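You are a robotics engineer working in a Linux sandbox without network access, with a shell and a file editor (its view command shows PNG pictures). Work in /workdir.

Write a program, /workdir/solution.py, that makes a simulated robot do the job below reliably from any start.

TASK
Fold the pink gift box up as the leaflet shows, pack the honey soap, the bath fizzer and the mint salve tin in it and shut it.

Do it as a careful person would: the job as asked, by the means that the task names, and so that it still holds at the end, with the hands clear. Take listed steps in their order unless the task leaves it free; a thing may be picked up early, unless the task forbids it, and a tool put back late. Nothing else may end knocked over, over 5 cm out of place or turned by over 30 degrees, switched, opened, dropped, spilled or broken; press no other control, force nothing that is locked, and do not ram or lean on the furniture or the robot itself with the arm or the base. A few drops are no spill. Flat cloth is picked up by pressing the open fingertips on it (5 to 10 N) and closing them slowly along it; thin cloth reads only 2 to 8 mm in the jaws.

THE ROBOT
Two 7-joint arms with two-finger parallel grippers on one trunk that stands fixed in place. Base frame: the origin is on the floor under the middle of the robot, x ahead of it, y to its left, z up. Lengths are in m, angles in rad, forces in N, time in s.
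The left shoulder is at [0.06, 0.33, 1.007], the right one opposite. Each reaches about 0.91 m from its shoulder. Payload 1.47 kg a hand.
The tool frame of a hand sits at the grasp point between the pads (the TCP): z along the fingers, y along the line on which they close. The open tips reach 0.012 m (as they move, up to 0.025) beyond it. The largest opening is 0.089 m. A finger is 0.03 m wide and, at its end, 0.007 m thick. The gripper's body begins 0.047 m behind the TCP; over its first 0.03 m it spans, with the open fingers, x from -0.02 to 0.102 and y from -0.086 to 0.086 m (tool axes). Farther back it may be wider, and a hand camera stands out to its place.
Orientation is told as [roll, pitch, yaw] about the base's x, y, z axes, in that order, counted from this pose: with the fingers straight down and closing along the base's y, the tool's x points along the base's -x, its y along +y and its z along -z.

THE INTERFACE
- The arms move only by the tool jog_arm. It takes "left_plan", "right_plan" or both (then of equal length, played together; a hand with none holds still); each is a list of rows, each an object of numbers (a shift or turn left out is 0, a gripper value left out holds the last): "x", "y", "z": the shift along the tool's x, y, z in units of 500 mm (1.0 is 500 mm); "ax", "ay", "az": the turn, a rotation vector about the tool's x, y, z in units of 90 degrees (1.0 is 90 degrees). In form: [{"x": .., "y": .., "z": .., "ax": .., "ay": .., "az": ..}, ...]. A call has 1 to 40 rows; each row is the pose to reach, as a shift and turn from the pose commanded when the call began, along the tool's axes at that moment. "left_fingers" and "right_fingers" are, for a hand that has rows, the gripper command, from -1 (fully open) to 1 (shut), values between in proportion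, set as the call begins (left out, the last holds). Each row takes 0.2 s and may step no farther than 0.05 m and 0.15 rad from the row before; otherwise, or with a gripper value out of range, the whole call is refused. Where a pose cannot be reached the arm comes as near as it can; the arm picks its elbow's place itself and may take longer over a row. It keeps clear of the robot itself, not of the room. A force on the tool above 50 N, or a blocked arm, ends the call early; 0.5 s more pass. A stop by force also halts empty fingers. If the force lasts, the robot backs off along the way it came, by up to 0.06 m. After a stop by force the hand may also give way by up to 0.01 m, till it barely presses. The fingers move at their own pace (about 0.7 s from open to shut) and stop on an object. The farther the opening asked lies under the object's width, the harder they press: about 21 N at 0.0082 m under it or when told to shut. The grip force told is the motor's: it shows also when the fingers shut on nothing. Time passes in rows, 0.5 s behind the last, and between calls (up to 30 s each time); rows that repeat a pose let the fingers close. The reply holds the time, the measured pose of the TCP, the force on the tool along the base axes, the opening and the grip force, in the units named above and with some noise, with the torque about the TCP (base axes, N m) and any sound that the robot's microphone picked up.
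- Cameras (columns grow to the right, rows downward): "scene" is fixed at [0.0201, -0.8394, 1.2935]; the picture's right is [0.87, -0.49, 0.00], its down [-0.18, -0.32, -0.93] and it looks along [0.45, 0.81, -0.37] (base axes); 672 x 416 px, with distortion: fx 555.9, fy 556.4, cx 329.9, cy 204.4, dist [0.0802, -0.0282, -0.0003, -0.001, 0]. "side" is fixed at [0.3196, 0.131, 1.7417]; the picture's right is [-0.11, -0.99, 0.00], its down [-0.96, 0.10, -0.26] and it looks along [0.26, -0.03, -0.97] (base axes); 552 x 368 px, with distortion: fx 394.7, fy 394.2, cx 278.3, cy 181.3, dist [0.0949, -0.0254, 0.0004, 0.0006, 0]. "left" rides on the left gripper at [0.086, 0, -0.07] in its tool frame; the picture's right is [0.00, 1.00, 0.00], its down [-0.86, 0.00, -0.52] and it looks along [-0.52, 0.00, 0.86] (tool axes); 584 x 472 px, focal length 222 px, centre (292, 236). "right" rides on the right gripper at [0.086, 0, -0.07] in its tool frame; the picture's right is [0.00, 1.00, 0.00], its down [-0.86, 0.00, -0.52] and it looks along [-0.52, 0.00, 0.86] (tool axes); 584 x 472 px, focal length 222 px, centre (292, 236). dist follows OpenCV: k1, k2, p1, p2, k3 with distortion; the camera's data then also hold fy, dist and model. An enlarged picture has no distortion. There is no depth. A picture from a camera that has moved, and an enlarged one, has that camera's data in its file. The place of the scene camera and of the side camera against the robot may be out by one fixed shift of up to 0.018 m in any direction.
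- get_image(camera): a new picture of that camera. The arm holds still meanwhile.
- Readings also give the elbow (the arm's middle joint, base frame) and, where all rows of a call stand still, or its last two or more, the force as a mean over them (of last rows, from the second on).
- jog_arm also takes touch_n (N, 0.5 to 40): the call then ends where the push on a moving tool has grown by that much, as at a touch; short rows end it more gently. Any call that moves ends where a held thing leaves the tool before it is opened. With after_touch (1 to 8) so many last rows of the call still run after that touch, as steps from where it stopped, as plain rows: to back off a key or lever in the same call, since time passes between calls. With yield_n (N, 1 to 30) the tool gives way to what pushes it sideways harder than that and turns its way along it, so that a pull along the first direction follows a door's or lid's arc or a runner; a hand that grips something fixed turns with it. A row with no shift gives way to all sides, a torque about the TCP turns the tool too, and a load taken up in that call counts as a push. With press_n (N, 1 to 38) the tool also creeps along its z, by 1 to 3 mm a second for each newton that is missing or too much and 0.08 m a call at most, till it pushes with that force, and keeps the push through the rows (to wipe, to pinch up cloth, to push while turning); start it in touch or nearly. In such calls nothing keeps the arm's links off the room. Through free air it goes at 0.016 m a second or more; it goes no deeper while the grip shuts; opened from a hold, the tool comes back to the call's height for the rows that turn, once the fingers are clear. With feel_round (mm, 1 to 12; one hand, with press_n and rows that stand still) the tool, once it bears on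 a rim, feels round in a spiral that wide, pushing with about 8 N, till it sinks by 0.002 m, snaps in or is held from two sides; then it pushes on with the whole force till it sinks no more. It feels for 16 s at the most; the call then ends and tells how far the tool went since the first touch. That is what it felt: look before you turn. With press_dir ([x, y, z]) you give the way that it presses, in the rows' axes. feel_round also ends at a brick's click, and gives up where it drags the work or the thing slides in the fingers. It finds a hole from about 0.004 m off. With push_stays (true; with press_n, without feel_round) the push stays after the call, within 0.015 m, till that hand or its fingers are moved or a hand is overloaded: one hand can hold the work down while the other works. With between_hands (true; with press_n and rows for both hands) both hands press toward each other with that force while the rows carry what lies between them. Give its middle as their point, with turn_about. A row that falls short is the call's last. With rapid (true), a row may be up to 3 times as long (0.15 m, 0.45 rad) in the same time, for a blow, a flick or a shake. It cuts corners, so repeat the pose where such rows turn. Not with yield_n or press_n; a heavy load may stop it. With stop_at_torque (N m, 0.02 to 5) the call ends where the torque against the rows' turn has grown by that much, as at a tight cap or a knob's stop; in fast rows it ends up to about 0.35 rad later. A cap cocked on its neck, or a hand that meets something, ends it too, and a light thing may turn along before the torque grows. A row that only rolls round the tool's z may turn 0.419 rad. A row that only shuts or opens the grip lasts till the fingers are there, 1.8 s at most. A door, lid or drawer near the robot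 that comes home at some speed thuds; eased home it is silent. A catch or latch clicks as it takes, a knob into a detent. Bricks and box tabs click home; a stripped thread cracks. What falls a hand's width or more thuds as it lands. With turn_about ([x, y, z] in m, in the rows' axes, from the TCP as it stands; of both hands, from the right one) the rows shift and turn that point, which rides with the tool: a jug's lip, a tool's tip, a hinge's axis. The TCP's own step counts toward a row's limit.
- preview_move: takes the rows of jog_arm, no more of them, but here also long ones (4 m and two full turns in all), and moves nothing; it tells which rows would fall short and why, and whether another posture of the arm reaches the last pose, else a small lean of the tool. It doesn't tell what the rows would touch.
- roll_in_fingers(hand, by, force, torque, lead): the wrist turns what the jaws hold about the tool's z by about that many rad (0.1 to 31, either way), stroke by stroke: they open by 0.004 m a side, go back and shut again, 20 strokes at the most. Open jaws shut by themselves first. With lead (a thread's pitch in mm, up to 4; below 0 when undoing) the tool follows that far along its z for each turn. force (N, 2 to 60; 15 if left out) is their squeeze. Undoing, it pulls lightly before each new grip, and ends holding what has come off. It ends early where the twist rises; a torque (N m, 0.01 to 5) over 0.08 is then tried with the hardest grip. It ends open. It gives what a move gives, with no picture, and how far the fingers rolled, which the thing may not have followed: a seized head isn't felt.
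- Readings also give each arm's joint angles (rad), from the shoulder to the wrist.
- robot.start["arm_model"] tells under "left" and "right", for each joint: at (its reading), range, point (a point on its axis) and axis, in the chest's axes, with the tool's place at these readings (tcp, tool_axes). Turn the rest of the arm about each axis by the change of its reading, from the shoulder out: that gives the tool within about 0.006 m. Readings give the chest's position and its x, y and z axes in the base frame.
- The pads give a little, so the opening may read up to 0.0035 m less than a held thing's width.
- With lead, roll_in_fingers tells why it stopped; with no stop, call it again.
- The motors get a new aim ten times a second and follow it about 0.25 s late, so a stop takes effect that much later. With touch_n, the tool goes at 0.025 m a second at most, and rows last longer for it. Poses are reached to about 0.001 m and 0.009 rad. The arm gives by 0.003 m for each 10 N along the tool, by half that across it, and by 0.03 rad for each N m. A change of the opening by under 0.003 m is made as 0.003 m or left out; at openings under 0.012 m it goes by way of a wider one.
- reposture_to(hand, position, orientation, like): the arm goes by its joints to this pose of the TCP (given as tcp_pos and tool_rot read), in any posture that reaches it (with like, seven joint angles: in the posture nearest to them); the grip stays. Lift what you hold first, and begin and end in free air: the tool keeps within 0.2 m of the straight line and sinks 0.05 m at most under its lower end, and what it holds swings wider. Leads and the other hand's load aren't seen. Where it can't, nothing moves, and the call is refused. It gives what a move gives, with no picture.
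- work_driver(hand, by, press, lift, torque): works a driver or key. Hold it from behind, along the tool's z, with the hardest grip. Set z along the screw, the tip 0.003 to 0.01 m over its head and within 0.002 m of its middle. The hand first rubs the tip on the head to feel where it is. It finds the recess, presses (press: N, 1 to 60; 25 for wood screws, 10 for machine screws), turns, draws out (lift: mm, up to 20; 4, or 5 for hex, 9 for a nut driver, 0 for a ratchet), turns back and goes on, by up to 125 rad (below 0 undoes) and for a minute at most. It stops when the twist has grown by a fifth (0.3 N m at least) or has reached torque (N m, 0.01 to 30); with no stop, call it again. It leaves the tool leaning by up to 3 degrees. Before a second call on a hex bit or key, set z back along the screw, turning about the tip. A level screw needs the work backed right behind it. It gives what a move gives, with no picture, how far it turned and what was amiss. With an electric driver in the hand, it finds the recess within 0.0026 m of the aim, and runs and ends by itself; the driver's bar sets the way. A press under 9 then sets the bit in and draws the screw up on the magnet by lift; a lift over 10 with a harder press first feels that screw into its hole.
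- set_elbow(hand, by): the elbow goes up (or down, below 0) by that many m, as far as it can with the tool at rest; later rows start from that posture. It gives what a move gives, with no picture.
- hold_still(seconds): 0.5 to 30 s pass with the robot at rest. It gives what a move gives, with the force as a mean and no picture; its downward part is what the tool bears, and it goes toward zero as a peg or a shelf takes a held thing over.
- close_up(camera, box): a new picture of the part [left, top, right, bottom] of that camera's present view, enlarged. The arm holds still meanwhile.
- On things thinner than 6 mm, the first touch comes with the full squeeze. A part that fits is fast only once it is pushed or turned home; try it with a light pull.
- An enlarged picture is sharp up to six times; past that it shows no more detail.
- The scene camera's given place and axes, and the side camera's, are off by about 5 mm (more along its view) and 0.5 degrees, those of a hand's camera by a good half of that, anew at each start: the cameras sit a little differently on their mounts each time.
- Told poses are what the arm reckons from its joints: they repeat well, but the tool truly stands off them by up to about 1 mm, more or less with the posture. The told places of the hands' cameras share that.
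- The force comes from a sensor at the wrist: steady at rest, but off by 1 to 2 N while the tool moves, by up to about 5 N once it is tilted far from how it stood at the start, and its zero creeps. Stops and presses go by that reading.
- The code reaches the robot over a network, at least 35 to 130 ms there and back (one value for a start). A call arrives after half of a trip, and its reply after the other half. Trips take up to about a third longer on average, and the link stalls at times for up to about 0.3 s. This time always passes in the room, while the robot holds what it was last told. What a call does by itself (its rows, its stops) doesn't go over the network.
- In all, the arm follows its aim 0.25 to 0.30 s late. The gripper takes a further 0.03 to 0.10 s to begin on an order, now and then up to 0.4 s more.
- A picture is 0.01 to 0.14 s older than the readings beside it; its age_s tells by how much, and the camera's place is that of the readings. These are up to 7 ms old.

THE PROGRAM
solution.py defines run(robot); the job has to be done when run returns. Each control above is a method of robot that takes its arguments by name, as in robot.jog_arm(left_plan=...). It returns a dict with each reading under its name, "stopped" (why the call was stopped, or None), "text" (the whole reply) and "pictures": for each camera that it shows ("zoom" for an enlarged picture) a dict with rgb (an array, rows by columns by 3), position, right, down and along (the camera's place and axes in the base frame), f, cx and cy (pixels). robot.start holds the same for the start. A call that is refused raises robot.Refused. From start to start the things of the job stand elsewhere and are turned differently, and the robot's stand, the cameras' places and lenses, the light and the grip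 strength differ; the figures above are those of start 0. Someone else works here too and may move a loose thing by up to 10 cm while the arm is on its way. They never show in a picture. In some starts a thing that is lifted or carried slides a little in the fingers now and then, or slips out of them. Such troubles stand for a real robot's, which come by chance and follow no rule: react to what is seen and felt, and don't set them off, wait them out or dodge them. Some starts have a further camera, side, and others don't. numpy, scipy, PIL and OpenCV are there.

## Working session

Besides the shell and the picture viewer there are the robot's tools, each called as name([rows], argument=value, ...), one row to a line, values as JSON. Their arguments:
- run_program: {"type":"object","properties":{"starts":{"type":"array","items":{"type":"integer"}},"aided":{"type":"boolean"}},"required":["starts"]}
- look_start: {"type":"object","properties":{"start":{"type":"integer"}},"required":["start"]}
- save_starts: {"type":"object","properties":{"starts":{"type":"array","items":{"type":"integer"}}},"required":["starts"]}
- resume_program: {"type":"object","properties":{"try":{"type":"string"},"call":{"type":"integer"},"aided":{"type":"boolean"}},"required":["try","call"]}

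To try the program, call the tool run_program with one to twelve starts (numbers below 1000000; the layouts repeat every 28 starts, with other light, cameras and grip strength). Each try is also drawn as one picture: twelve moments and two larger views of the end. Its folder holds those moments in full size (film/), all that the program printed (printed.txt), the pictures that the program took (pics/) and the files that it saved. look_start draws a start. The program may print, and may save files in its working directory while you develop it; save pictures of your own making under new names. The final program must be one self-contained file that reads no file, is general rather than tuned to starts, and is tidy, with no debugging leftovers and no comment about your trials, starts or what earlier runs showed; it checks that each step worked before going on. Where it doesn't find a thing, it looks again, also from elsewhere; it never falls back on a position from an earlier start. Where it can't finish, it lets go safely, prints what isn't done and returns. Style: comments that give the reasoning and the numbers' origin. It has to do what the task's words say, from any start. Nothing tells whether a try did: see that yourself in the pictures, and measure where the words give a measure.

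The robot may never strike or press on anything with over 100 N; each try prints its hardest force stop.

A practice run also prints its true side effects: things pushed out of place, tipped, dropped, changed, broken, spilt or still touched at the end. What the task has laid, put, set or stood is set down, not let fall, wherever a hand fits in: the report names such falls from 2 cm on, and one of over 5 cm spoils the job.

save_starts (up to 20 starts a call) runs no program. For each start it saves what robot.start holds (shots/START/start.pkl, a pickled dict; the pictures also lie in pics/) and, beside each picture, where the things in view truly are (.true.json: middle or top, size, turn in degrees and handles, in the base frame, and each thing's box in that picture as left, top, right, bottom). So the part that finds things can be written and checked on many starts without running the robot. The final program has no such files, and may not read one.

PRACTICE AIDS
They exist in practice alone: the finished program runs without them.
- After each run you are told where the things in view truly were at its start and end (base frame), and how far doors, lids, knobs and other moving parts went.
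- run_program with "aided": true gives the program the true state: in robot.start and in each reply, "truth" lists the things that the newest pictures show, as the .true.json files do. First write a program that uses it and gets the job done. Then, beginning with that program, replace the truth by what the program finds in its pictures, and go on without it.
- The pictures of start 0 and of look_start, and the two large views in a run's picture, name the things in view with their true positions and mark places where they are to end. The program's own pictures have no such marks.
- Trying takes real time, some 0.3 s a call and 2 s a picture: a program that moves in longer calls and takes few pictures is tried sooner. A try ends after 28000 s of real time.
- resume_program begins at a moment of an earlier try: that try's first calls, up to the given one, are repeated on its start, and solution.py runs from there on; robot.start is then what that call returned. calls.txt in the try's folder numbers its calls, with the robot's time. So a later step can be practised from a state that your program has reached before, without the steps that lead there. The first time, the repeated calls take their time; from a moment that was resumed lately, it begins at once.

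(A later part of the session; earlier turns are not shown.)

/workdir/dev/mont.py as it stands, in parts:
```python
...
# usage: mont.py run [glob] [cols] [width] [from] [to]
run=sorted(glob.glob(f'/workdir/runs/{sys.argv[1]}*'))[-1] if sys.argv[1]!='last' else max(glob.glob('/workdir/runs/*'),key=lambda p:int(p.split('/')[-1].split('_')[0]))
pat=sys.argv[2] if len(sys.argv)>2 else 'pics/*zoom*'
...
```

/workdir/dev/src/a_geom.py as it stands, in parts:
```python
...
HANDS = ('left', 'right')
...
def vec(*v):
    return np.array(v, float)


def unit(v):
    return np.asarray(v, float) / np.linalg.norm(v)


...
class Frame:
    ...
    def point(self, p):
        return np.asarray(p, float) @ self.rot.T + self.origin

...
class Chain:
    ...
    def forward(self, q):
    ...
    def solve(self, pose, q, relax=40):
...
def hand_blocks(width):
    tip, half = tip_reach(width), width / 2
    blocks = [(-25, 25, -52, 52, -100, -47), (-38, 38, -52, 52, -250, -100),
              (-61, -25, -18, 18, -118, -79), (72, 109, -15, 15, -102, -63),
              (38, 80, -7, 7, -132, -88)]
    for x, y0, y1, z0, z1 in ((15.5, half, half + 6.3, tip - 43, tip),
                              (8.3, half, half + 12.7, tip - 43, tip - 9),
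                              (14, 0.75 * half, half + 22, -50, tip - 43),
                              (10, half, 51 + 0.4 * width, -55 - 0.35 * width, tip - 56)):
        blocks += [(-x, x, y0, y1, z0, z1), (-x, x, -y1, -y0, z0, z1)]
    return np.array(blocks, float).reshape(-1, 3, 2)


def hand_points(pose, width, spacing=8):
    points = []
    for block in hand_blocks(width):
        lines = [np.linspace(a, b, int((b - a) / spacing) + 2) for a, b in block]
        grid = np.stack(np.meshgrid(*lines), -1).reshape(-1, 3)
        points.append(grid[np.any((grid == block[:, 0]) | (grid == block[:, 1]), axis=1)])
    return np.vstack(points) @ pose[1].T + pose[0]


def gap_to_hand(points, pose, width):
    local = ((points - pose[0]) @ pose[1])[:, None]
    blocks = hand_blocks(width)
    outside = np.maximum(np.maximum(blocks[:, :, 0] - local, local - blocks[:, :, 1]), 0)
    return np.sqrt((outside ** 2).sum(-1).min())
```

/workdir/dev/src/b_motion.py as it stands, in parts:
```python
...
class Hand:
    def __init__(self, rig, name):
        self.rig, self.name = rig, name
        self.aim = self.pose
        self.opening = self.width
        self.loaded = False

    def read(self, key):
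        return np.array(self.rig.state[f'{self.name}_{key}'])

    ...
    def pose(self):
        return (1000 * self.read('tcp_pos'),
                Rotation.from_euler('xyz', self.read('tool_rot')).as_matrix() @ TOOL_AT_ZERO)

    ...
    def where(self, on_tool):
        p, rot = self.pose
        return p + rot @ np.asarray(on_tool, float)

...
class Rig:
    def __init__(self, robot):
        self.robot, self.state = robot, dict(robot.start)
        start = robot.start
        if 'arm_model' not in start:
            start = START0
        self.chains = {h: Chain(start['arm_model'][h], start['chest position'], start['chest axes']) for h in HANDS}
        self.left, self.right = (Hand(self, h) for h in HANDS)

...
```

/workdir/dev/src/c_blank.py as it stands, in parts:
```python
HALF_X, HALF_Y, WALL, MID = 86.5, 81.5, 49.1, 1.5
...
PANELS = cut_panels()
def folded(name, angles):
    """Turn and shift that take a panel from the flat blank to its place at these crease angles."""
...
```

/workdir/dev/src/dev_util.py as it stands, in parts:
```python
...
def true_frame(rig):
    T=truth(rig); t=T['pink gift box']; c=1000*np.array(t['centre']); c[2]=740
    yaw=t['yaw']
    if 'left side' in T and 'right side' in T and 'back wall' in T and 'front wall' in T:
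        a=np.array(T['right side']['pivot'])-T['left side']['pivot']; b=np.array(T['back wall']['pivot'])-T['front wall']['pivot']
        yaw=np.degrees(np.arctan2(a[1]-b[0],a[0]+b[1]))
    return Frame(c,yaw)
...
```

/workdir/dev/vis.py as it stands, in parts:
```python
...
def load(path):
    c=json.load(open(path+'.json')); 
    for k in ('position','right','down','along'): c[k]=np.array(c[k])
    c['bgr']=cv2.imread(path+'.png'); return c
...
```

View /workdir/dev/t.png

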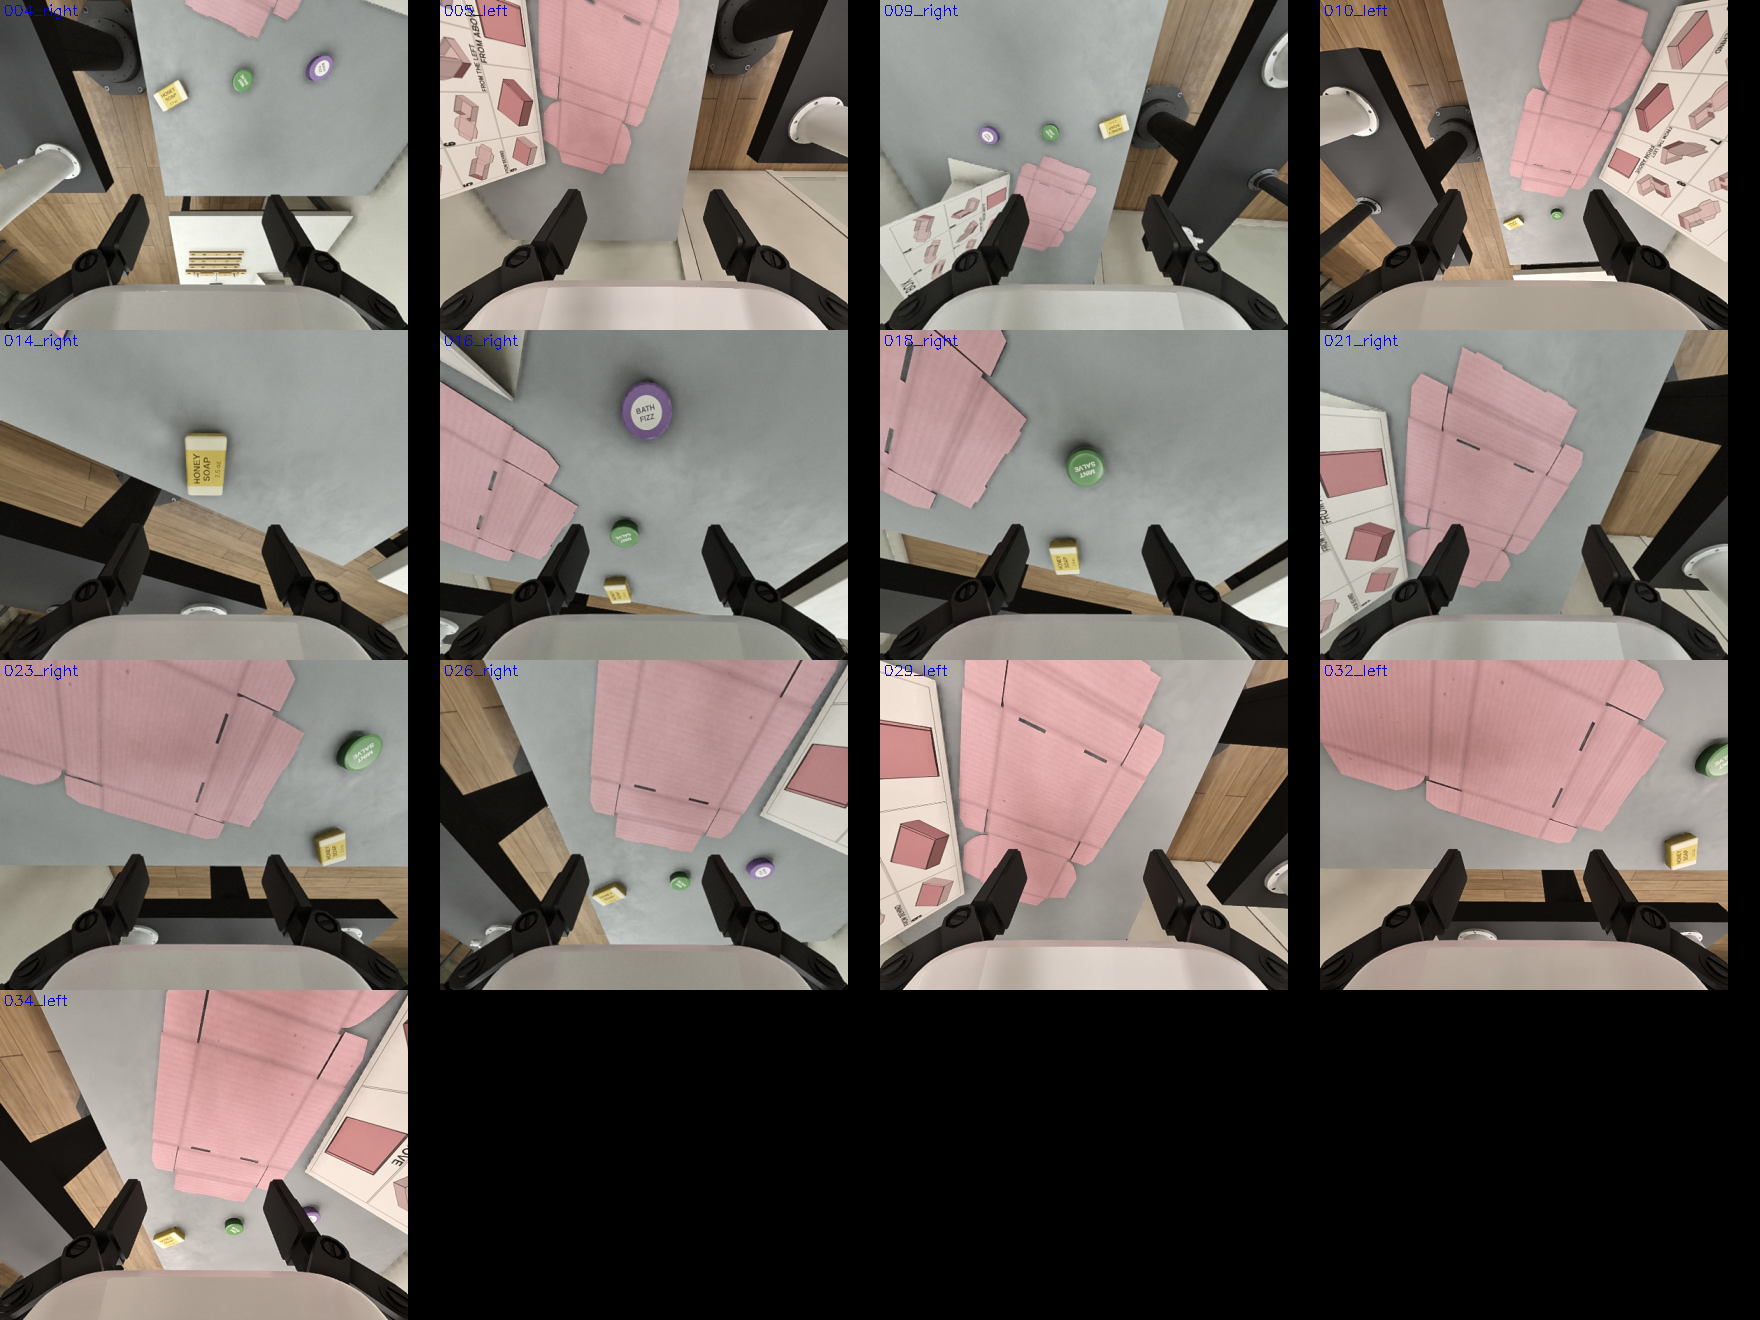

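```bash
cd /workdir; cat > dev/m2.py <<'E'
import sys,glob,pickle,cv2,numpy as np
# usage: m2.py cols width pattern...
cols=int(sys.argv[1]); W=int(sys.argv[2]); ims=[]
for p in sys.argv[3:]:
  for f in sorted(glob.glob('/workdir/runs/'+p)):
    tag,h,pic,st=pickle.load(open(f,'rb')); im=cv2.cvtColor(pic['rgb'],cv2.COLOR_RGB2BGR)
    im=cv2.resize(im,(W,int(W*472/584)),interpolation=cv2.INTER_AREA); cv2.putText(im,f"{f.split('/')[-2][4:]} {f[-7:-4]} {h[0]} {tag}",(3,15),0,.45,(255,0,0),1); ims.append(im)
while len(ims)%cols: ims.append(np.zeros_like(ims[0]))
cv2.imwrite('/workdir/dev/t.png',np.vstack([np.hstack(ims[i:i+cols]) for i in range(0,len(ims),cols)]))
E
python3 dev/m2.py 4 400 '042_start22/v00[1-4].pkl' '042_start13/v00[1-4].pkl' '042_start6/v00[1-4].pkl'
```

```text
(no output)
```

View /workdir/dev/t.png

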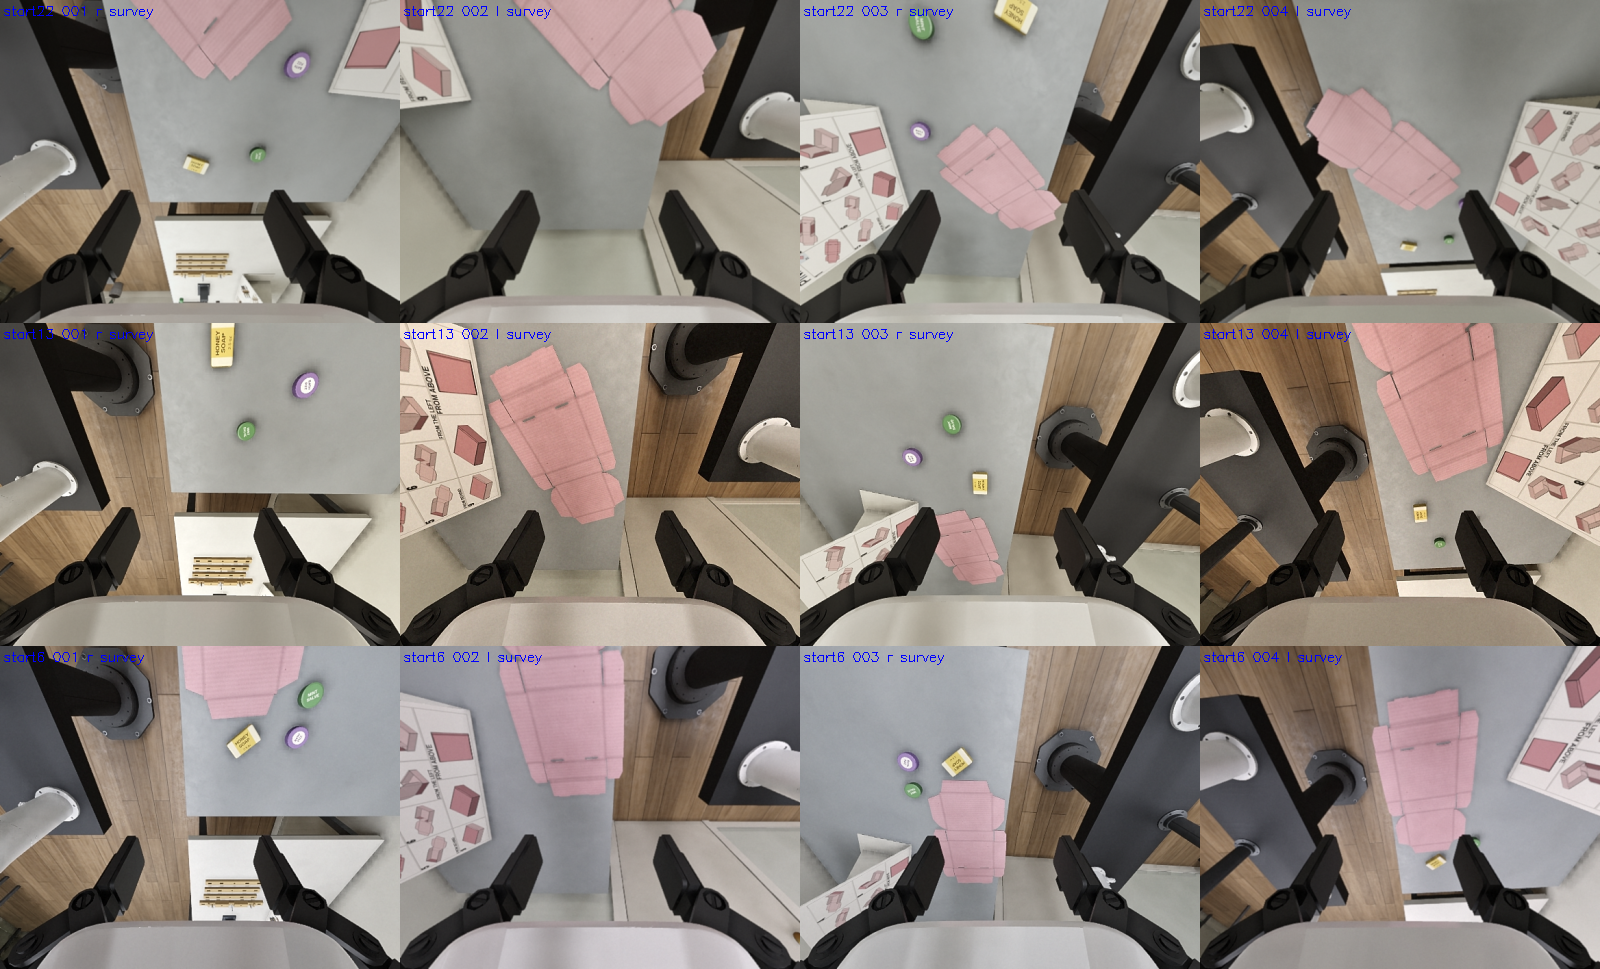

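```bash
cd /workdir; ls shots/0 shots/0/pics; python3 - <<'E'
import json,glob,pickle,numpy as np
t=json.load(open(glob.glob('shots/7/pics/*scene*.true.json')[0]))
print(type(t), (t.keys() if isinstance(t,dict) else ''))
th=t if isinstance(t,list) else t.get('things',t)
for x in th:
    if 'gift box ' not in x['name'] or 'lid flap' in x['name']: print(x)
for s in range(28):
    T={}
    for f in glob.glob(f'shots/{s}/pics/*.true.json'):
        t=json.load(open(f)); th=t if isinstance(t,list) else t.get('things',t)
        for x in th: T[x['name']]=x
    st=pickle.load(open(f'shots/{s}/start.pkl','rb'))
    g=lambda n: (' '.join(f'{1000*v:4.0f}' for v in T[n]['centre'][:2])+f" {T[n].get('yaw',0):4.0f}") if n in T else '   ?'
    print(s,'|',' | '.join(g(n) for n in ('pink gift box','honey soap','bath fizzer','mint salve tin')),'|',[g(n) for n in T if 'leaf' in n], np.round(st['left_tcp_pos'],2),np.round(st['right_tcp_pos'],2))
E
```

```text
shots/0:
pics
start.pkl

shots/0/pics:
000_left.json
000_left.png
000_left.true.json
000_right.json
000_right.png
000_right.true.json
000_scene.json
000_scene.png
000_scene.true.json
000_side.json
000_side.png
000_side.true.json
<class 'dict'> dict_keys(['time_s', 'things'])
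{'name': 'pink gift box', 'centre': [0.618, 0.179, 0.741], 'size': [0.173, 0.163, 0.003], 'yaw': -19.0, 'tilt': 0, 'foot_top_z': [0.74, 0.743], 'box': [233, 234, 350, 270]}
{'name': 'honey soap', 'centre': [0.438, -0.136, 0.75], 'size': [0.075, 0.046, 0.02], 'yaw': 27.0, 'tilt': 0, 'foot_top_z': [0.74, 0.76], 'box': [295, 315, 353, 361]}
{'name': 'bath fizzer', 'centre': [0.785, -0.076, 0.75], 'size': [0.05, 0.05, 0.02], 'yaw': -57.0, 'tilt': 0, 'foot_top_z': [0.74, 0.76], 'box': [445, 252, 476, 273]}
{'name': 'mint salve tin', 'centre': [0.611, -0.102, 0.749], 'size': [0.047, 0.047, 0.019], 'yaw': 132.0, 'tilt': 0, 'foot_top_z': [0.74, 0.759], 'box': [385, 281, 418, 305]}
0 |  675  370  177 |  608 -168 -153 |  828   33  133 |  492   53  -79 | [] [0.5  0.42 0.97] [ 0.39 -0.04  1.06]
1 |  523   28   48 |  464 -256  178 |  590 -232  134 |  558 -333  -94 | [] [0.38 0.08 1.06] [ 0.4  -0.24  1.08]
2 |  614  183   31 |  490 -191   27 |  809  -39   98 |  473   11  -44 | [] [0.4  0.24 1.07] [ 0.43 -0.17  1.02]
3 |  568  190   51 |  633 -130   81 |  541 -274  -53 |  548  -64 -116 | [] [0.46 0.27 1.01] [ 0.43 -0.16  0.99]
4 |  524  240  -13 |  407  -45  -23 |  590  -70   -1 |  454 -175  126 | [] [0.42 0.2  1.08] [ 0.45 -0.12  1.01]
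5 |  580  180  -21 |  601  -79   67 |  530 -171 -113 |  699 -148  121 | [] [0.4  0.23 1.07] [ 0.48 -0.23  0.99]
6 |  595  240 -176 |  633 -139   40 |  767 -129   71 |  770  -43   25 | [] [0.55 0.32 1.02] [ 0.38 -0.57  1.07]
7 |  618  179  -19 |  438 -136   27 |  785  -76  -57 |  611 -102  132 | [] [0.48 0.24 0.98] [ 0.57 -0.26  1.  ]
8 |  537  123   12 |  546 -166 -160 |  775 -144  -23 |  762  -37  -95 | [] [0.37 0.13 1.08] [ 0.43 -0.17  1.08]
9 |  678  324   33 |  589 -122  -77 |  723 -143  131 |  620  -32  -67 | [] [0.41 0.22 1.08] [ 0.5  -0.1   1.05]
10 |  523  258   -8 |  790  -87 -171 |  522  -67  -91 |  614   27 -169 | [] [0.37 0.28 1.08] [ 0.44 -0.13  1.  ]
11 |  605  283    8 |  596  -30 -136 |  733  -54   33 |  502   63  123 | [] [0.51 0.42 1.02] [ 0.49 -0.09  1.08]
12 |  597  195  -35 |  513  -72  137 |  418 -231   62 |  662  -69  -36 | [] [0.46 0.2  1.03] [ 0.42 -0.19  1.03]
13 |  635  327   19 |  566    1   93 |  765  -69  -72 |  644 -172  -78 | [] [0.46 0.25 1.07] [ 0.45 -0.11  0.98]
14 |  643   63   34 |  585 -335   94 |  517 -131   59 |  616 -194  143 | [] [0.45 0.11 1.04] [ 0.37 -0.27  1.07]
15 |  566   34  -15 |  509 -253 -142 |  744 -252  139 |  813 -101  -97 | [] [0.44 0.14 1.03] [ 0.4  -0.24  1.08]
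16 |  566  139   12 |  520 -140   80 |  673 -241  -62 |  627 -120   15 | [] [0.43 0.16 1.08] [ 0.54 -0.29  0.99]
17 |  568  246   34 |  515    3 -160 |  721   29   16 |  644  -13   -6 | [] [0.39 0.24 1.08] [ 0.4  -0.54  1.05]
18 |  592  163  -23 |  675  -91    8 |  528 -261  -96 |  775 -297   30 | [] [0.44 0.13 1.06] [ 0.38 -0.26  1.08]
19 |  529   98   20 |  581 -289  162 |  541 -165 -106 |  716 -234  100 | [] [0.45 0.11 0.98] [ 0.42 -0.19  1.06]
20 |  625  191   56 |  610 -262  -15 |  512 -127 -163 |  635  -94  -40 | [] [0.41 0.21 1.04] [ 0.42 -0.2   1.07]
21 |  644  172  -12 |  576  -80  -40 |  717  -33 -143 |  680 -135  132 | [] [0.47 0.25 1.02] [ 0.44 -0.15  1.  ]
22 |  523   77   44 |  507 -350  -22 |  742  -81  164 |  697 -313   92 | [] [0.46 0.08 1.05] [ 0.5  -0.25  0.98]
23 |  588  177   -9 |  439  -63   56 |  521 -196   -8 |  562 -119   64 | [] [0.4  0.22 1.07] [ 0.43 -0.18  1.07]
24 |  675  100   20 |  575 -220  106 |  752 -244  -11 |  539 -100  161 | [] [0.44 0.14 0.98] [ 0.39 -0.24  1.05]
25 |  512  195  -21 |  649 -188   54 |  480 -159  103 |  575  -91  -56 | [] [0.41 0.22 1.06] [ 0.45 -0.13  0.98]
26 |  628   89  -25 |  582 -148 -174 |  737 -327   74 |  810   23 -172 | [] [0.44 0.14 1.02] [ 0.41 -0.22  1.08]
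27 |  520  173    1 |  566 -104 -111 |  718 -147  -57 |  442 -128  114 | [] [0.45 0.23 1.  ] [ 0.41 -0.22  1.08]
```

```bash
cd /workdir; cat dev/e8.py | head -60; cat > dev/o2.py <<'E'
import pickle,glob,json,numpy as np,cv2
np.set_printoptions(precision=2,suppress=True,linewidth=200)
def proj(p,P):
    d=np.asarray(P)/1000-p['position']; z=d@p['along']; return np.stack([p['cx']+p['f']*(d@p['right'])/z,p['cy']+p['f']*(d@p['down'])/z],-1)
for s in (7,22,13,6):
  for k in (1,3,5,6,7,8,9,2,4,11):
    tag,h,p,st=pickle.load(open(f'runs/042_start{s}/v{k:03d}.pkl','rb'))
    im=p['rgb'].astype(np.float32)+1; a=np.log(im[...,0]/im[...,1])[:270].ravel(); b=np.log(im[...,2]/im[...,1])[:270].ravel(); g=im[:270,:,1].ravel()
    m=(g>70)&(abs(a)<.15)&(abs(b)<.2); a0,b0=np.median(a[m]),np.median(b[m]); g0=np.median(g[m])
    pk=(a-a0>.15)&(abs(b-b0)<.17)&(g>50); wd=(a-a0>.12)&(b-b0<-.2)&(g>40)
    q=lambda v,m: np.percentile(v[m],(5,50,95)) if m.sum()>300 else None
    if s in (7,13) or k in (1,2): print(s,k,h[0],'table',np.array([a0,b0]),int(g0),'pink',q(a-a0,pk),q(b-b0,pk),'wood',q(a-a0,wd),q(b-b0,wd))
print([k for k in p if k!='rgb'], list(st))
E
python3 dev/o2.py
```

```text
def run(robot):
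    rig=Rig(robot); L,R=rig.left,rig.right; J=Folder(rig)
    R.repose((vec(450,-250,1000),tool(-Z,X)))
    J.raise_side(L,R,-1,1)
    J.carry(L,-1,1,Frame((500,150,740),0))
    J.crease_side(L,-1,1)
    J.raise_side(L,R,1,1)
    J.crease_side(L,1,1)
    J.locate(); J.hold_base(L,1,34,offset=48)
    for s in (1,-1): J.fold_ear(R,s,-1,120)
    zoom(rig,J.box.point((0,-70,40)),size=130)
    R.repose(J.box.pose((0,-160,140),tool(-Z,X)))
    J.raise_front(R)
    try: J.roll_front(R)
    except Trouble as e: print(e)
    R.grip(40); rep(R,J.box,'open'); R.shift(80*Z); rep(R,J.box,'up'); zoom(rig,J.box.point((0,-70,40)),size=110)
7 1 r table [-0.03 -0.02] 160 pink [0.15 0.21 0.24] [-0.17  0.03  0.04] wood [0.15 0.18 0.22] [-0.35 -0.23 -0.2 ]
7 3 r table [-0.03 -0.02] 161 pink [0.15 0.2  0.24] [-0.17  0.02  0.04] wood [0.16 0.24 0.28] [-0.39 -0.31 -0.21]
7 5 r table [-0.03 -0.02] 162 pink [0.15 0.16 0.23] [-0.17 -0.15  0.03] wood [0.13 0.22 0.27] [-0.63 -0.32 -0.27]
7 6 r table [-0.03 -0.02] 142 pink [0.21 0.23 0.25] [0.02 0.04 0.04] wood None None
7 7 r table [-0.03 -0.03] 150 pink [0.21 0.24 0.26] [0.02 0.03 0.04] wood None None
7 8 r table [-0.03 -0.02] 158 pink [0.21 0.24 0.34] [0.01 0.03 0.04] wood [0.17 0.21 0.25] [-0.35 -0.29 -0.21]
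7 9 r table [-0.03 -0.02] 152 pink [0.23 0.25 0.27] [0.01 0.03 0.04] wood [0.12 0.17 0.2 ] [-0.83 -0.71 -0.46]
7 2 l table [ 0.05 -0.05] 167 pink [0.19 0.22 0.33] [0.02 0.05 0.06] wood [0.17 0.22 0.26] [-0.36 -0.3  -0.22]
7 4 l table [ 0.05 -0.04] 169 pink [0.19 0.25 0.34] [-0.01  0.03  0.05] wood [0.17 0.21 0.25] [-0.34 -0.29 -0.22]
7 11 l table [ 0.03 -0.03] 180 pink [0.21 0.23 0.35] [0.01 0.03 0.04] wood [0.18 0.21 0.25] [-0.34 -0.28 -0.22]
22 1 r table [-0.01 -0.02] 153 pink [0.17 0.2  0.29] [0.   0.03 0.04] wood [0.15 0.19 0.22] [-0.54 -0.24 -0.21]
22 2 l table [ 0.   -0.04] 145 pink [0.18 0.19 0.29] [0.01 0.04 0.05] wood [0.18 0.23 0.26] [-0.34 -0.29 -0.21]
13 1 r table [ 0.01 -0.04] 169 pink [0.15 0.16 0.17] [-0.17 -0.16 -0.15] wood [0.13 0.2  0.31] [-0.42 -0.25 -0.2 ]
13 3 r table [ 0.01 -0.04] 164 pink [0.15 0.16 0.17] [-0.17 -0.16 -0.15] wood [0.17 0.22 0.29] [-0.38 -0.28 -0.2 ]
13 5 r table [ 0.01 -0.04] 164 pink [0.21 0.24 0.25] [0.03 0.03 0.04] wood [0.13 0.22 0.27] [-0.76 -0.33 -0.28]
13 6 r table [ 0.01 -0.05] 166 pink [0.17 0.21 0.23] [0.01 0.04 0.05] wood [0.17 0.25 0.27] [-0.68 -0.31 -0.25]
13 7 r table [ 0.01 -0.05] 149 pink None None wood [0.13 0.24 0.29] [-0.82 -0.35 -0.22]
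13 8 r table [ 0.01 -0.04] 171 pink [0.2  0.23 0.27] [0.01 0.03 0.04] wood [0.18 0.23 0.29] [-0.38 -0.3  -0.22]
13 9 r table [ 0.01 -0.04] 169 pink [0.23 0.25 0.28] [0.02 0.03 0.04] wood [0.15 0.25 0.3 ] [-0.75 -0.34 -0.21]
13 2 l table [ 0.06 -0.09] 169 pink [0.19 0.24 0.34] [-0.02  0.04  0.06] wood [0.17 0.23 0.29] [-0.41 -0.32 -0.22]
13 4 l table [ 0.06 -0.09] 166 pink [0.19 0.24 0.34] [-0.03  0.04  0.06] wood [0.17 0.22 0.28] [-0.37 -0.3  -0.21]
13 11 l table [ 0.05 -0.08] 150 pink [0.2  0.23 0.29] [0.01 0.04 0.05] wood [0.17 0.22 0.29] [-0.4  -0.3  -0.22]
6 1 r table [-0.02  0.03] 164 pink [0.15 0.2  0.22] [-0.16  0.02  0.03] wood [0.16 0.21 0.28] [-0.41 -0.25 -0.2 ]
6 2 l table [0.01 0.03] 149 pink [0.17 0.21 0.31] [-0.01  0.03  0.04] wood [0.18 0.21 0.24] [-0.32 -0.28 -0.21]
['position', 'right', 'down', 'along', 'f', 'cx', 'cy', 'age_s'] ['stopped', 'text', 'time', 'left_tcp_pos', 'left_tool_rot', 'left_contact_force', 'left_moment', 'left_width', 'left_grasp_force', 'left_joint angles', 'left_elbow', 'right_tcp_pos', 'right_tool_rot', 'right_contact_force', 'right_moment', 'right_width', 'right_grasp_force', 'right_joint angles', 'right_elbow', 'chest position', 'chest axes', 'truth', 'arm_model', 'taken']
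```

```bash
cd /workdir; cat > dev/src/d_sight.py <<'E'


def sample(image, pixels, mode=cv2.INTER_LINEAR):
    pixels = np.clip(pixels, -99, 9999).astype(np.float32)
    return cv2.remap(image, pixels[..., 0], pixels[..., 1], mode, borderValue=0)


def fill_hull(image, pixels):
    if len(pixels) > 2:
        hull = cv2.convexHull(np.round(8 * np.clip(pixels, -3000, 3000)).astype(np.int32))
        cv2.fillConvexPoly(image, hull, 1, shift=3)


def grown(mask, by):
    disc = cv2.getStructuringElement(cv2.MORPH_ELLIPSE, (2 * by + 1,) * 2)
    return cv2.dilate(mask.astype(np.uint8), disc) > 0


class View:
    def __init__(self, hand, picture):
        self.hand = hand
        self.origin = 1000 * np.array(picture['position'])
        self.axes = np.column_stack([picture[k] for k in ('right', 'down', 'along')])
        self.focal, self.centre = picture['f'], vec(picture['cx'], picture['cy']) - 0.5
        red, green, blue = np.log(cv2.GaussianBlur(np.float32(picture['rgb']), (0, 0), 0.7) + 1).transpose(2, 0, 1)
        self.bright, self.red, self.blue = green, red - green, blue - green
        self.clear = ~grown(self.robot_in_view() | (np.maximum(red, green) < np.log(50)), 2)
        if hand.cast is None:
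            grey = self.clear & (abs(self.red) < 0.13) & (abs(self.blue) < 0.18)
            hand.cast = np.median(self.red[grey]), np.median(self.blue[grey])
        self.red -= hand.cast[0]
        self.blue -= hand.cast[1]
        self.pink = np.clip(self.red - np.maximum(abs(self.blue - 0.04) - 0.07, 0), 0, 0.3)

    def seen(self, points, mount=None):
        mount = self.hand.mount if mount is None else mount
        return ((points - self.origin) @ self.axes - mount[:3]) @ cv2.Rodrigues(np.radians(mount[3:]))[0]

    def project(self, points, mount=None):
        seen = self.seen(points, mount)
        return self.centre + self.focal * seen[..., :2] / np.maximum(seen[..., 2:], 1)

    def cast_down(self, pixels, height):
        rays = np.c_[(pixels - self.centre) / self.focal, np.ones(len(pixels))]
        rays = rays @ cv2.Rodrigues(np.radians(self.hand.mount[3:]))[0].T @ self.axes.T
        origin = self.origin + self.axes @ self.hand.mount[:3]
        return origin + rays * (height - origin[2]) / np.minimum(rays[:, 2:], -1e-3)

    def robot_in_view(self):
        mask = np.zeros(self.bright.shape, np.uint8)
        for hand in self.hand.rig.hands:
            (p, rot), blocks = hand.pose, hand_blocks(hand.width)
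            for block in blocks[2:] if hand is self.hand else blocks:
                points = block_points(block, 10) @ rot.T + p
                fill_hull(mask, self.project(points[self.seen(points)[:, 2] > 5]))
            joints = hand.chain.forward(hand.read('joint angles'))[2]
            links = np.vstack([np.linspace(joints[a], joints[b], 12) for a, b in ((1, 3), (3, 5))])
            for (u, v), depth in zip(self.project(links), self.seen(links)[:, 2]):
                if depth > 60:
                    cv2.circle(mask, (int(u), int(v)), int(self.focal * 70 / depth), 1, -1)
        return mask > 0

    def cover(self, box, angles):
        mask = np.zeros(self.bright.shape, np.uint8)
        for slab in slabs(box, angles):
            fill_hull(mask, self.project(slab))
        return mask

    def outline(self, box, angles):
        """Edge samples of the model that stand against the background: indices, outward normals, pixels."""
        points, ways, faces = edges(box, angles)
        pixels = self.project(points)
        along = self.project(points + ways) - pixels
        normals = along[:, ::-1] * (1, -1) / np.maximum(np.linalg.norm(along, axis=1), 1e-6)[:, None]
        thick = abs(np.sum((self.project(points + MID * faces) - pixels) * normals, axis=1))
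        index = np.tile(np.arange(len(points)), 2)
        normals = np.vstack([normals, -normals])
        pixels = pixels[index] + normals * thick[index, None]
        beyond = pixels[:, None] + normals[:, None] * vec(2, 3.5, 5)[:, None]
        keep = ~sample(self.cover(box, angles), beyond, cv2.INTER_NEAREST).any(axis=1)
        across = pixels[:, None] + normals[:, None] * vec(-4, 0, 4)[:, None]
        keep &= sample(np.uint8(self.clear), across, cv2.INTER_NEAREST).all(axis=1)
        keep &= (self.seen(points)[:, 2] > 30)[index]
        return index[keep], normals[keep], pixels[keep]

    def steps(self, pixels, normals, reach):
        """How far along each normal the pink ends in the picture (nan where it doesn't within reach)."""
        offsets = np.arange(-reach - 4, reach + 4.1, 0.5)
        line = pixels[:, None] + normals[:, None] * offsets[:, None]
        windows = np.lib.stride_tricks.sliding_window_view(sample(self.pink, line), 17, axis=1)
        inside, outside = windows[..., :5].mean(-1), windows[..., 12:].mean(-1)
        sharp = windows[..., 4:8].mean(-1) - windows[..., 9:13].mean(-1)
        sharp = np.where((inside > 0.12) & (outside < 0.09), sharp - 0.03 * abs(offsets[8:-8]) / reach, 0)
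        pick = np.arange(len(pixels)), sharp.argmax(axis=1)
        share = (windows[pick][:, 3:14].mean(-1) - outside[pick]) / np.maximum(inside[pick] - outside[pick], 0.01)
        return np.where(sharp[pick] > 0.04, offsets[8 + pick[1]] + 5.5 * (share - 0.5), np.nan)


class Fit:
    def __init__(self, views, box, angles, loose=None, mounts=(), height=0.01, reaches=(12, 8, 5, 3, 2, 2)):
        loose = loose or {}
        start = np.r_[box.origin, box.yaw, [angles.get(n, 0) for n in loose], *[h.mount for h in mounts]]
        doubt = np.r_[30, 30, height, 10, list(loose.values()), MOUNT_DOUBT * len(mounts)]
        first_mount = 4 + len(loose)

        def model(state):
            return Frame(state[:3], state[3]), {**angles, **dict(zip(loose, state[4:]))}

        def mount(state, hand):
            return state[first_mount + 6 * mounts.index(hand):][:6] if hand in mounts else hand.mount

        state = start.copy()
        for reach in reaches:
            nudged = [state + 0.1 * e for e in np.eye(len(state))]
            points = [edges(*model(s))[0] for s in [state] + nudged]
            rows, misses = [np.zeros((0, len(state)))], [np.zeros(0)]
            for view in views:
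                index, normals, pixels = view.outline(*model(state))
                if len(index):
                    moved = np.array([view.project(p[index], mount(s, view.hand))
                                      for p, s in zip(points, [state] + nudged)])
                    rows.append(np.sum((moved[1:] - moved[0]) * normals, axis=2).T / 0.1)
                    misses.append(view.steps(pixels, normals, reach))
            rows, misses = np.vstack(rows), np.concatenate(misses)
            found = np.isfinite(misses)
            rows, misses, step = rows[found], misses[found], np.zeros(len(state))
            for _ in range(4):
                weights = 0.3 / (1 + ((misses - rows @ step) / (0.3 * reach)) ** 2) ** 2
                information = rows.T @ (rows * weights[:, None]) + np.diag(doubt ** -2)
                step = np.linalg.solve(information, rows.T @ (weights * misses) + (start - state) / doubt ** 2)
            state += step
            for hand in mounts:
                hand.mount = mount(state, hand).copy()
        self.box, self.angles = model(state)
        self.matched = int(np.sum(abs(misses - rows @ step) < 1.2))
        self.share = self.matched / max(len(found), 1)
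        self.spread = np.sqrt(np.diag(np.linalg.inv(information)))


MOUNT_DOUBT = [3, 3, 3, 0.4, 0.4, 0.4]
CELL = 4.0


def plan_grid(height):
    """Points of the table's plane that the hands can work on, with a margin, CELL apart."""
    x, y = np.meshgrid(np.arange(150, 1000, CELL), np.arange(-600, 850, CELL), indexing='ij')
    return np.dstack([x, y, np.full(x.shape, height)])


def from_above(view, image, grid):
    return sample(np.float32(image), view.project(grid)) * (view.seen(grid)[..., 2] > 30)


def search_box(views, angles, near, yaws, radius):
    grid, half = plan_grid(near.origin[2]), 100
    evidence = [np.pad(from_above(v, v.clear * np.where(v.pink > 0.11, 1, -1), grid), half) for v in views]
    allowed = np.linalg.norm(grid - near.origin, axis=2) <= radius
    best = -np.inf, near
    for yaw in yaws:
        score = 0
        for view, seen in zip(views, evidence):
            shadow = np.zeros((2 * half + 1,) * 2, np.uint8)
            for slab in slabs(Frame(near.origin, yaw), angles):
                rays = slab - view.origin
                cast = view.origin + rays * (near.origin[2] - view.origin[2]) / np.minimum(rays[:, 2:], -1)
                fill_hull(shadow, (cast - near.origin)[:, 1::-1] / CELL + half)
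            score = score + cv2.matchTemplate(seen, np.float32(2.0 * shadow - grown(shadow, 8)), cv2.TM_CCORR)
        cell = np.unravel_index(np.where(allowed, score, -np.inf).argmax(), allowed.shape)
        if score[cell] > best[0]:
            best = score[cell], Frame(grid[cell], yaw)
    return best[1]
E
python3 - <<'E'
import re
p='/workdir/dev/src/a_geom.py'; s=open(p).read()
s=s.replace('''    blocks = [(-25, 25, -52, 52, -100, -47), (-38, 38, -52, 52, -250, -100),
              (-61, -25, -18, 18, -118, -79), (72, 109, -15, 15, -102, -63),
              (38, 80, -7, 7, -132, -88)]''','''    blocks = [(72, 109, -15, 15, -102, -63), (38, 80, -7, 7, -132, -88), (-61, -25, -18, 18, -118, -79),
              (-25, 25, -52, 52, -100, -47), (-38, 38, -52, 52, -250, -100)]''')
a=s.index('def hand_points'); b=s.index('def gap_to_hand')
s=s[:a]+'''def block_points(block, spacing):
    lines = [np.linspace(a, b, int((b - a) / spacing) + 2) for a, b in block]
    grid = np.stack(np.meshgrid(*lines), -1).reshape(-1, 3)
    return grid[np.any((grid == block[:, 0]) | (grid == block[:, 1]), axis=1)]


def hand_points(pose, width, spacing=8):
    return np.vstack([block_points(b, spacing) for b in hand_blocks(width)]) @ pose[1].T + pose[0]


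'''+s[b:]
open(p,'w').write(s)
p='/workdir/dev/src/b_motion.py'; s=open(p).read()
s=s.replace('''        self.loaded = False
''','''        self.loaded = False
        self.chain = rig.chains[name]
        self.cast, self.mount = None, np.zeros(6)
''').replace("self.left, self.right = (Hand(self, h) for h in HANDS)","self.hands = self.left, self.right = [Hand(self, h) for h in HANDS]")
open(p,'w').write(s)
p='/workdir/dev/src/c_blank.py'; s=open(p).read()
s=s.rstrip()+'''


def edge_samples(outline):
    corners = np.c_[outline, np.full(len(outline), MID)]
    samples = []
    for a, b in zip(corners, np.roll(corners, -1, axis=0)):
        count = int(np.linalg.norm(b - a) / 5)
        samples += [(a + (b - a) * (i + 0.5) / count, unit(b - a), Z) for i in range(count)]
    return np.array(samples)


EDGE_SAMPLES = {name: edge_samples(panel[3]) for name, panel in PANELS.items()}


def edges(box, angles):
    """Points every 5 mm along all panels' edges, the edges' directions and the panels' normals."""
    parts = []
    for name, samples in EDGE_SAMPLES.items():
        rot, shift = folded(name, angles)
        parts.append(samples @ (box.rot @ rot).T + np.outer((1, 0, 0), box.point(shift)))
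    return np.vstack(parts).transpose(1, 0, 2)


def slabs(box, angles):
    """For each panel, the corners of its two faces."""
    for name, panel in PANELS.items():
        rot, shift = folded(name, angles)
        yield box.point(np.array([(x, y, z) for x, y in panel[3] for z in (0, 2 * MID)]) @ rot.T + shift)
'''
open(p,'w').write(s)
E
cat > dev/offv.py <<'E'
exec(open('/workdir/dev/off.py').read())
import time
class FakeRobot:
    def __init__(s,st): s.start=st
def views_of(files,rig=None):
    out=[]
    for f in files:
        tag,h,pic,st=pickle.load(open(f,'rb'))
        if rig is None: rig=Rig(FakeRobot(st))
        rig.state=dict(st); v=View(getattr(rig,h),pic); v.rgb=pic['rgb']; v.tag=tag; v.state=dict(st); out.append(v)
    return rig,out
def overlay(v,box,ang,scale=1):
    im=cv2.resize(cv2.cvtColor(v.rgb,cv2.COLOR_RGB2BGR),None,fx=scale,fy=scale); m=cv2.resize(np.uint8(~v.clear),None,fx=scale,fy=scale)>0
    im[m]=(im[m]*.5+np.array([90,30,0])).astype(np.uint8)
    i,n,p=v.outline(box,ang)
    if len(i):
        d=v.steps(p,n,3)
        for q,e in zip(p,d): cv2.circle(im,(int((q[0]+.5)*scale),int((q[1]+.5)*scale)),1,(0,160,0) if abs(e)<1.2 else (0,0,255) if np.isnan(e) else (0,200,255),-1)
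    return im
def sheet(ims,cols,w=None):
    if w: ims=[cv2.resize(i,(w,int(w*i.shape[0]/i.shape[1])),interpolation=cv2.INTER_AREA) for i in ims]
    while len(ims)%cols: ims.append(np.zeros_like(ims[0]))
    cv2.imwrite('/workdir/dev/t.png',np.vstack([np.hstack(ims[i:i+cols]) for i in range(0,len(ims),cols)]))
def err(a,b): return np.r_[a.origin-b.origin,(a.yaw-b.yaw+180)%360-180]
E
cat > dev/o3.py <<'E'
exec(open('/workdir/dev/offv.py').read())
np.set_printoptions(precision=2)
ims=[]
for s in (7,22,13,6):
    rig,V=views_of(sorted(glob.glob(f'runs/042_start{s}/v*.pkl'))); T=true_frame(rig)
    t=time.time(); b=search_box(V[:4],{},Frame((600,150,740),0),range(-180,180,5),500); t1=time.time()-t
    F=Fit(V[:4],b,{},height=30); print(s,'search',err(b,T),round(t1,1),'fit',err(F.box,T),F.matched,round(F.share,2),F.spread,round(time.time()-t-t1,2))
    b=Frame((*F.box.origin[:2],740),F.box.yaw)
    print('  raw',*[err(Fit([v],b,{}).box,T)[[0,1,3]] for v in V[7:]])
    F=Fit(V[7:]+V[:4],b,{},mounts=rig.hands); print('  cal',err(F.box,T),F.matched,round(F.share,2),rig.left.mount,rig.right.mount)
    print('  one',*[err(Fit([v],b,{}).box,T)[[0,1,3]] for v in V[:4]+V[5:]])
    if s==22: ims=[overlay(v,F.box,{}) for v in V[2:4]+V[7:11]]
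sheet(ims,3)
E
python3 dev/o3.py
```

```text
7 search [-4.    1.    0.   -1.02] 1.1 fit [-2.54  1.9  -2.72 -0.09] 476 0.66 [0.29 0.36 0.54 0.11] 0.11
  raw [-2.31  1.73 -0.16] [-1.51 -2.1  -0.27] [ 1.84 -1.68 -0.37] [-1.03 -1.34  0.05] [ 2.86  0.18 -0.12] [ 1.51  3.98 -0.15]
  cal [-0.42  0.84 -0.    0.  ] 1692 0.93 [-0.38  3.86 -0.12  0.29 -0.15 -0.14] [-1.58 -1.59 -1.15 -0.11 -0.04 -0.25]
  one [-1.16  0.74  0.02] [-1.05  2.21 -0.04] [-0.81  0.52  0.04] [ 0.1   3.07 -0.  ] [-1.39  0.28 -0.06] [-1.03  0.81  0.01] [-0.24  0.67  0.02] [-0.59  0.29  0.  ] [-0.5  -0.09 -0.09] [-0.35  0.93 -0.06] [-0.2   1.4  -0.03] [-0.08  1.81 -0.17]
22 search [-1.   3.   0.   1.2] 1.0 fit [ 1.07  1.08 -0.    0.47] 357 0.47 [0.45 0.46 0.59 0.15] 0.1
  raw [-0.07  1.45  0.4 ] [-4.39  2.14 -1.6 ] [ 4.37 -4.92  0.57] [2.06 4.66 0.43] [-1.94  6.07 -0.81] [ 3.43 -3.32  0.77]
  cal [ 2.45  0.41  0.   -0.05] 1476 0.75 [ 0.84 -0.32  7.16 -0.16 -0.13  0.32] [-3.79  0.78  9.22 -0.03 -0.09  0.27]
  one [ 0.76 -0.95  0.11] [-0.83  3.82  0.02] [ 4.64 -1.7   0.01] [ 2.09  1.09 -0.07] [0.94 2.03 0.14] [ 2.14  3.26 -0.02] [ 3.67 -2.09  0.07] [ 2.43  0.26 -0.1 ] [-0.43 -0.73 -0.12] [2.45 0.43 0.  ] [ 2.4   0.6  -0.01] [ 2.97 -0.02 -0.12]
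13 search [3.  1.  0.  0.6] 1.0 fit [ 3.88  0.25 -0.3   0.24] 574 0.84 [0.31 0.38 0.51 0.11] 0.1
  raw [ 4.34 -3.6  -0.24] [ 5.28  1.23 -0.24] [ 0.18  2.91 -0.26] [ 1.35 -0.78  0.09] [ 2.85 -2.26  0.28] [ 3.11 -0.13  0.08]
  cal [ 2.51 -0.29 -0.   -0.1 ] 1610 0.95 [ 0.06 -0.52 -0.96 -0.09 -0.23  0.15] [ 1.25  3.67  0.26  0.19  0.14 -0.04]
  one [3.88 0.25 0.24] [ 2.96 -0.58 -0.13] [ 3.13 -1.02 -0.04] [ 3.01 -0.5  -0.09] [ 3.8   0.61 -0.46] [3.88 0.25 0.24] [ 2.37 -0.85 -0.05] [ 2.48 -0.4  -0.1 ] [ 1.91 -0.28  0.  ] [ 2.36  0.   -0.05] [ 2.35  0.06 -0.09] [ 2.32  0.15 -0.15]
6 search [-5.    0.    0.    1.41] 1.0 fit [-1.69  1.32  0.86 -0.1 ] 547 0.72 [0.31 0.38 0.52 0.11] 0.1
  raw [-0.08  1.74  0.32] [-3.7   1.59  0.51] [-2.2  -1.63 -0.06] [-0.24  1.91  0.29] [-1.7   3.18  0.31] [-4.14  1.7   0.47]
  cal [-1.09 -0.08 -0.    0.25] 1518 0.83 [ 1.77 -0.28 -2.08 -0.01  0.04 -0.04] [ 0.47 -1.52 -1.69  0.01  0.1   0.09]
  one [-0.7  -2.01  0.1 ] [-2.13  0.77  0.16] [-1.28 -0.49  0.23] [-1.45  0.22  0.25] [-1.21 -1.32  0.43] [-0.88 -1.81  0.47] [-0.88 -0.52  0.33] [-1.64 -0.55  0.44] [-0.96 -0.71  0.22] [-0.89  0.33  0.27] [-0.56 -0.11  0.18] [-1.15  0.51  0.27]
```

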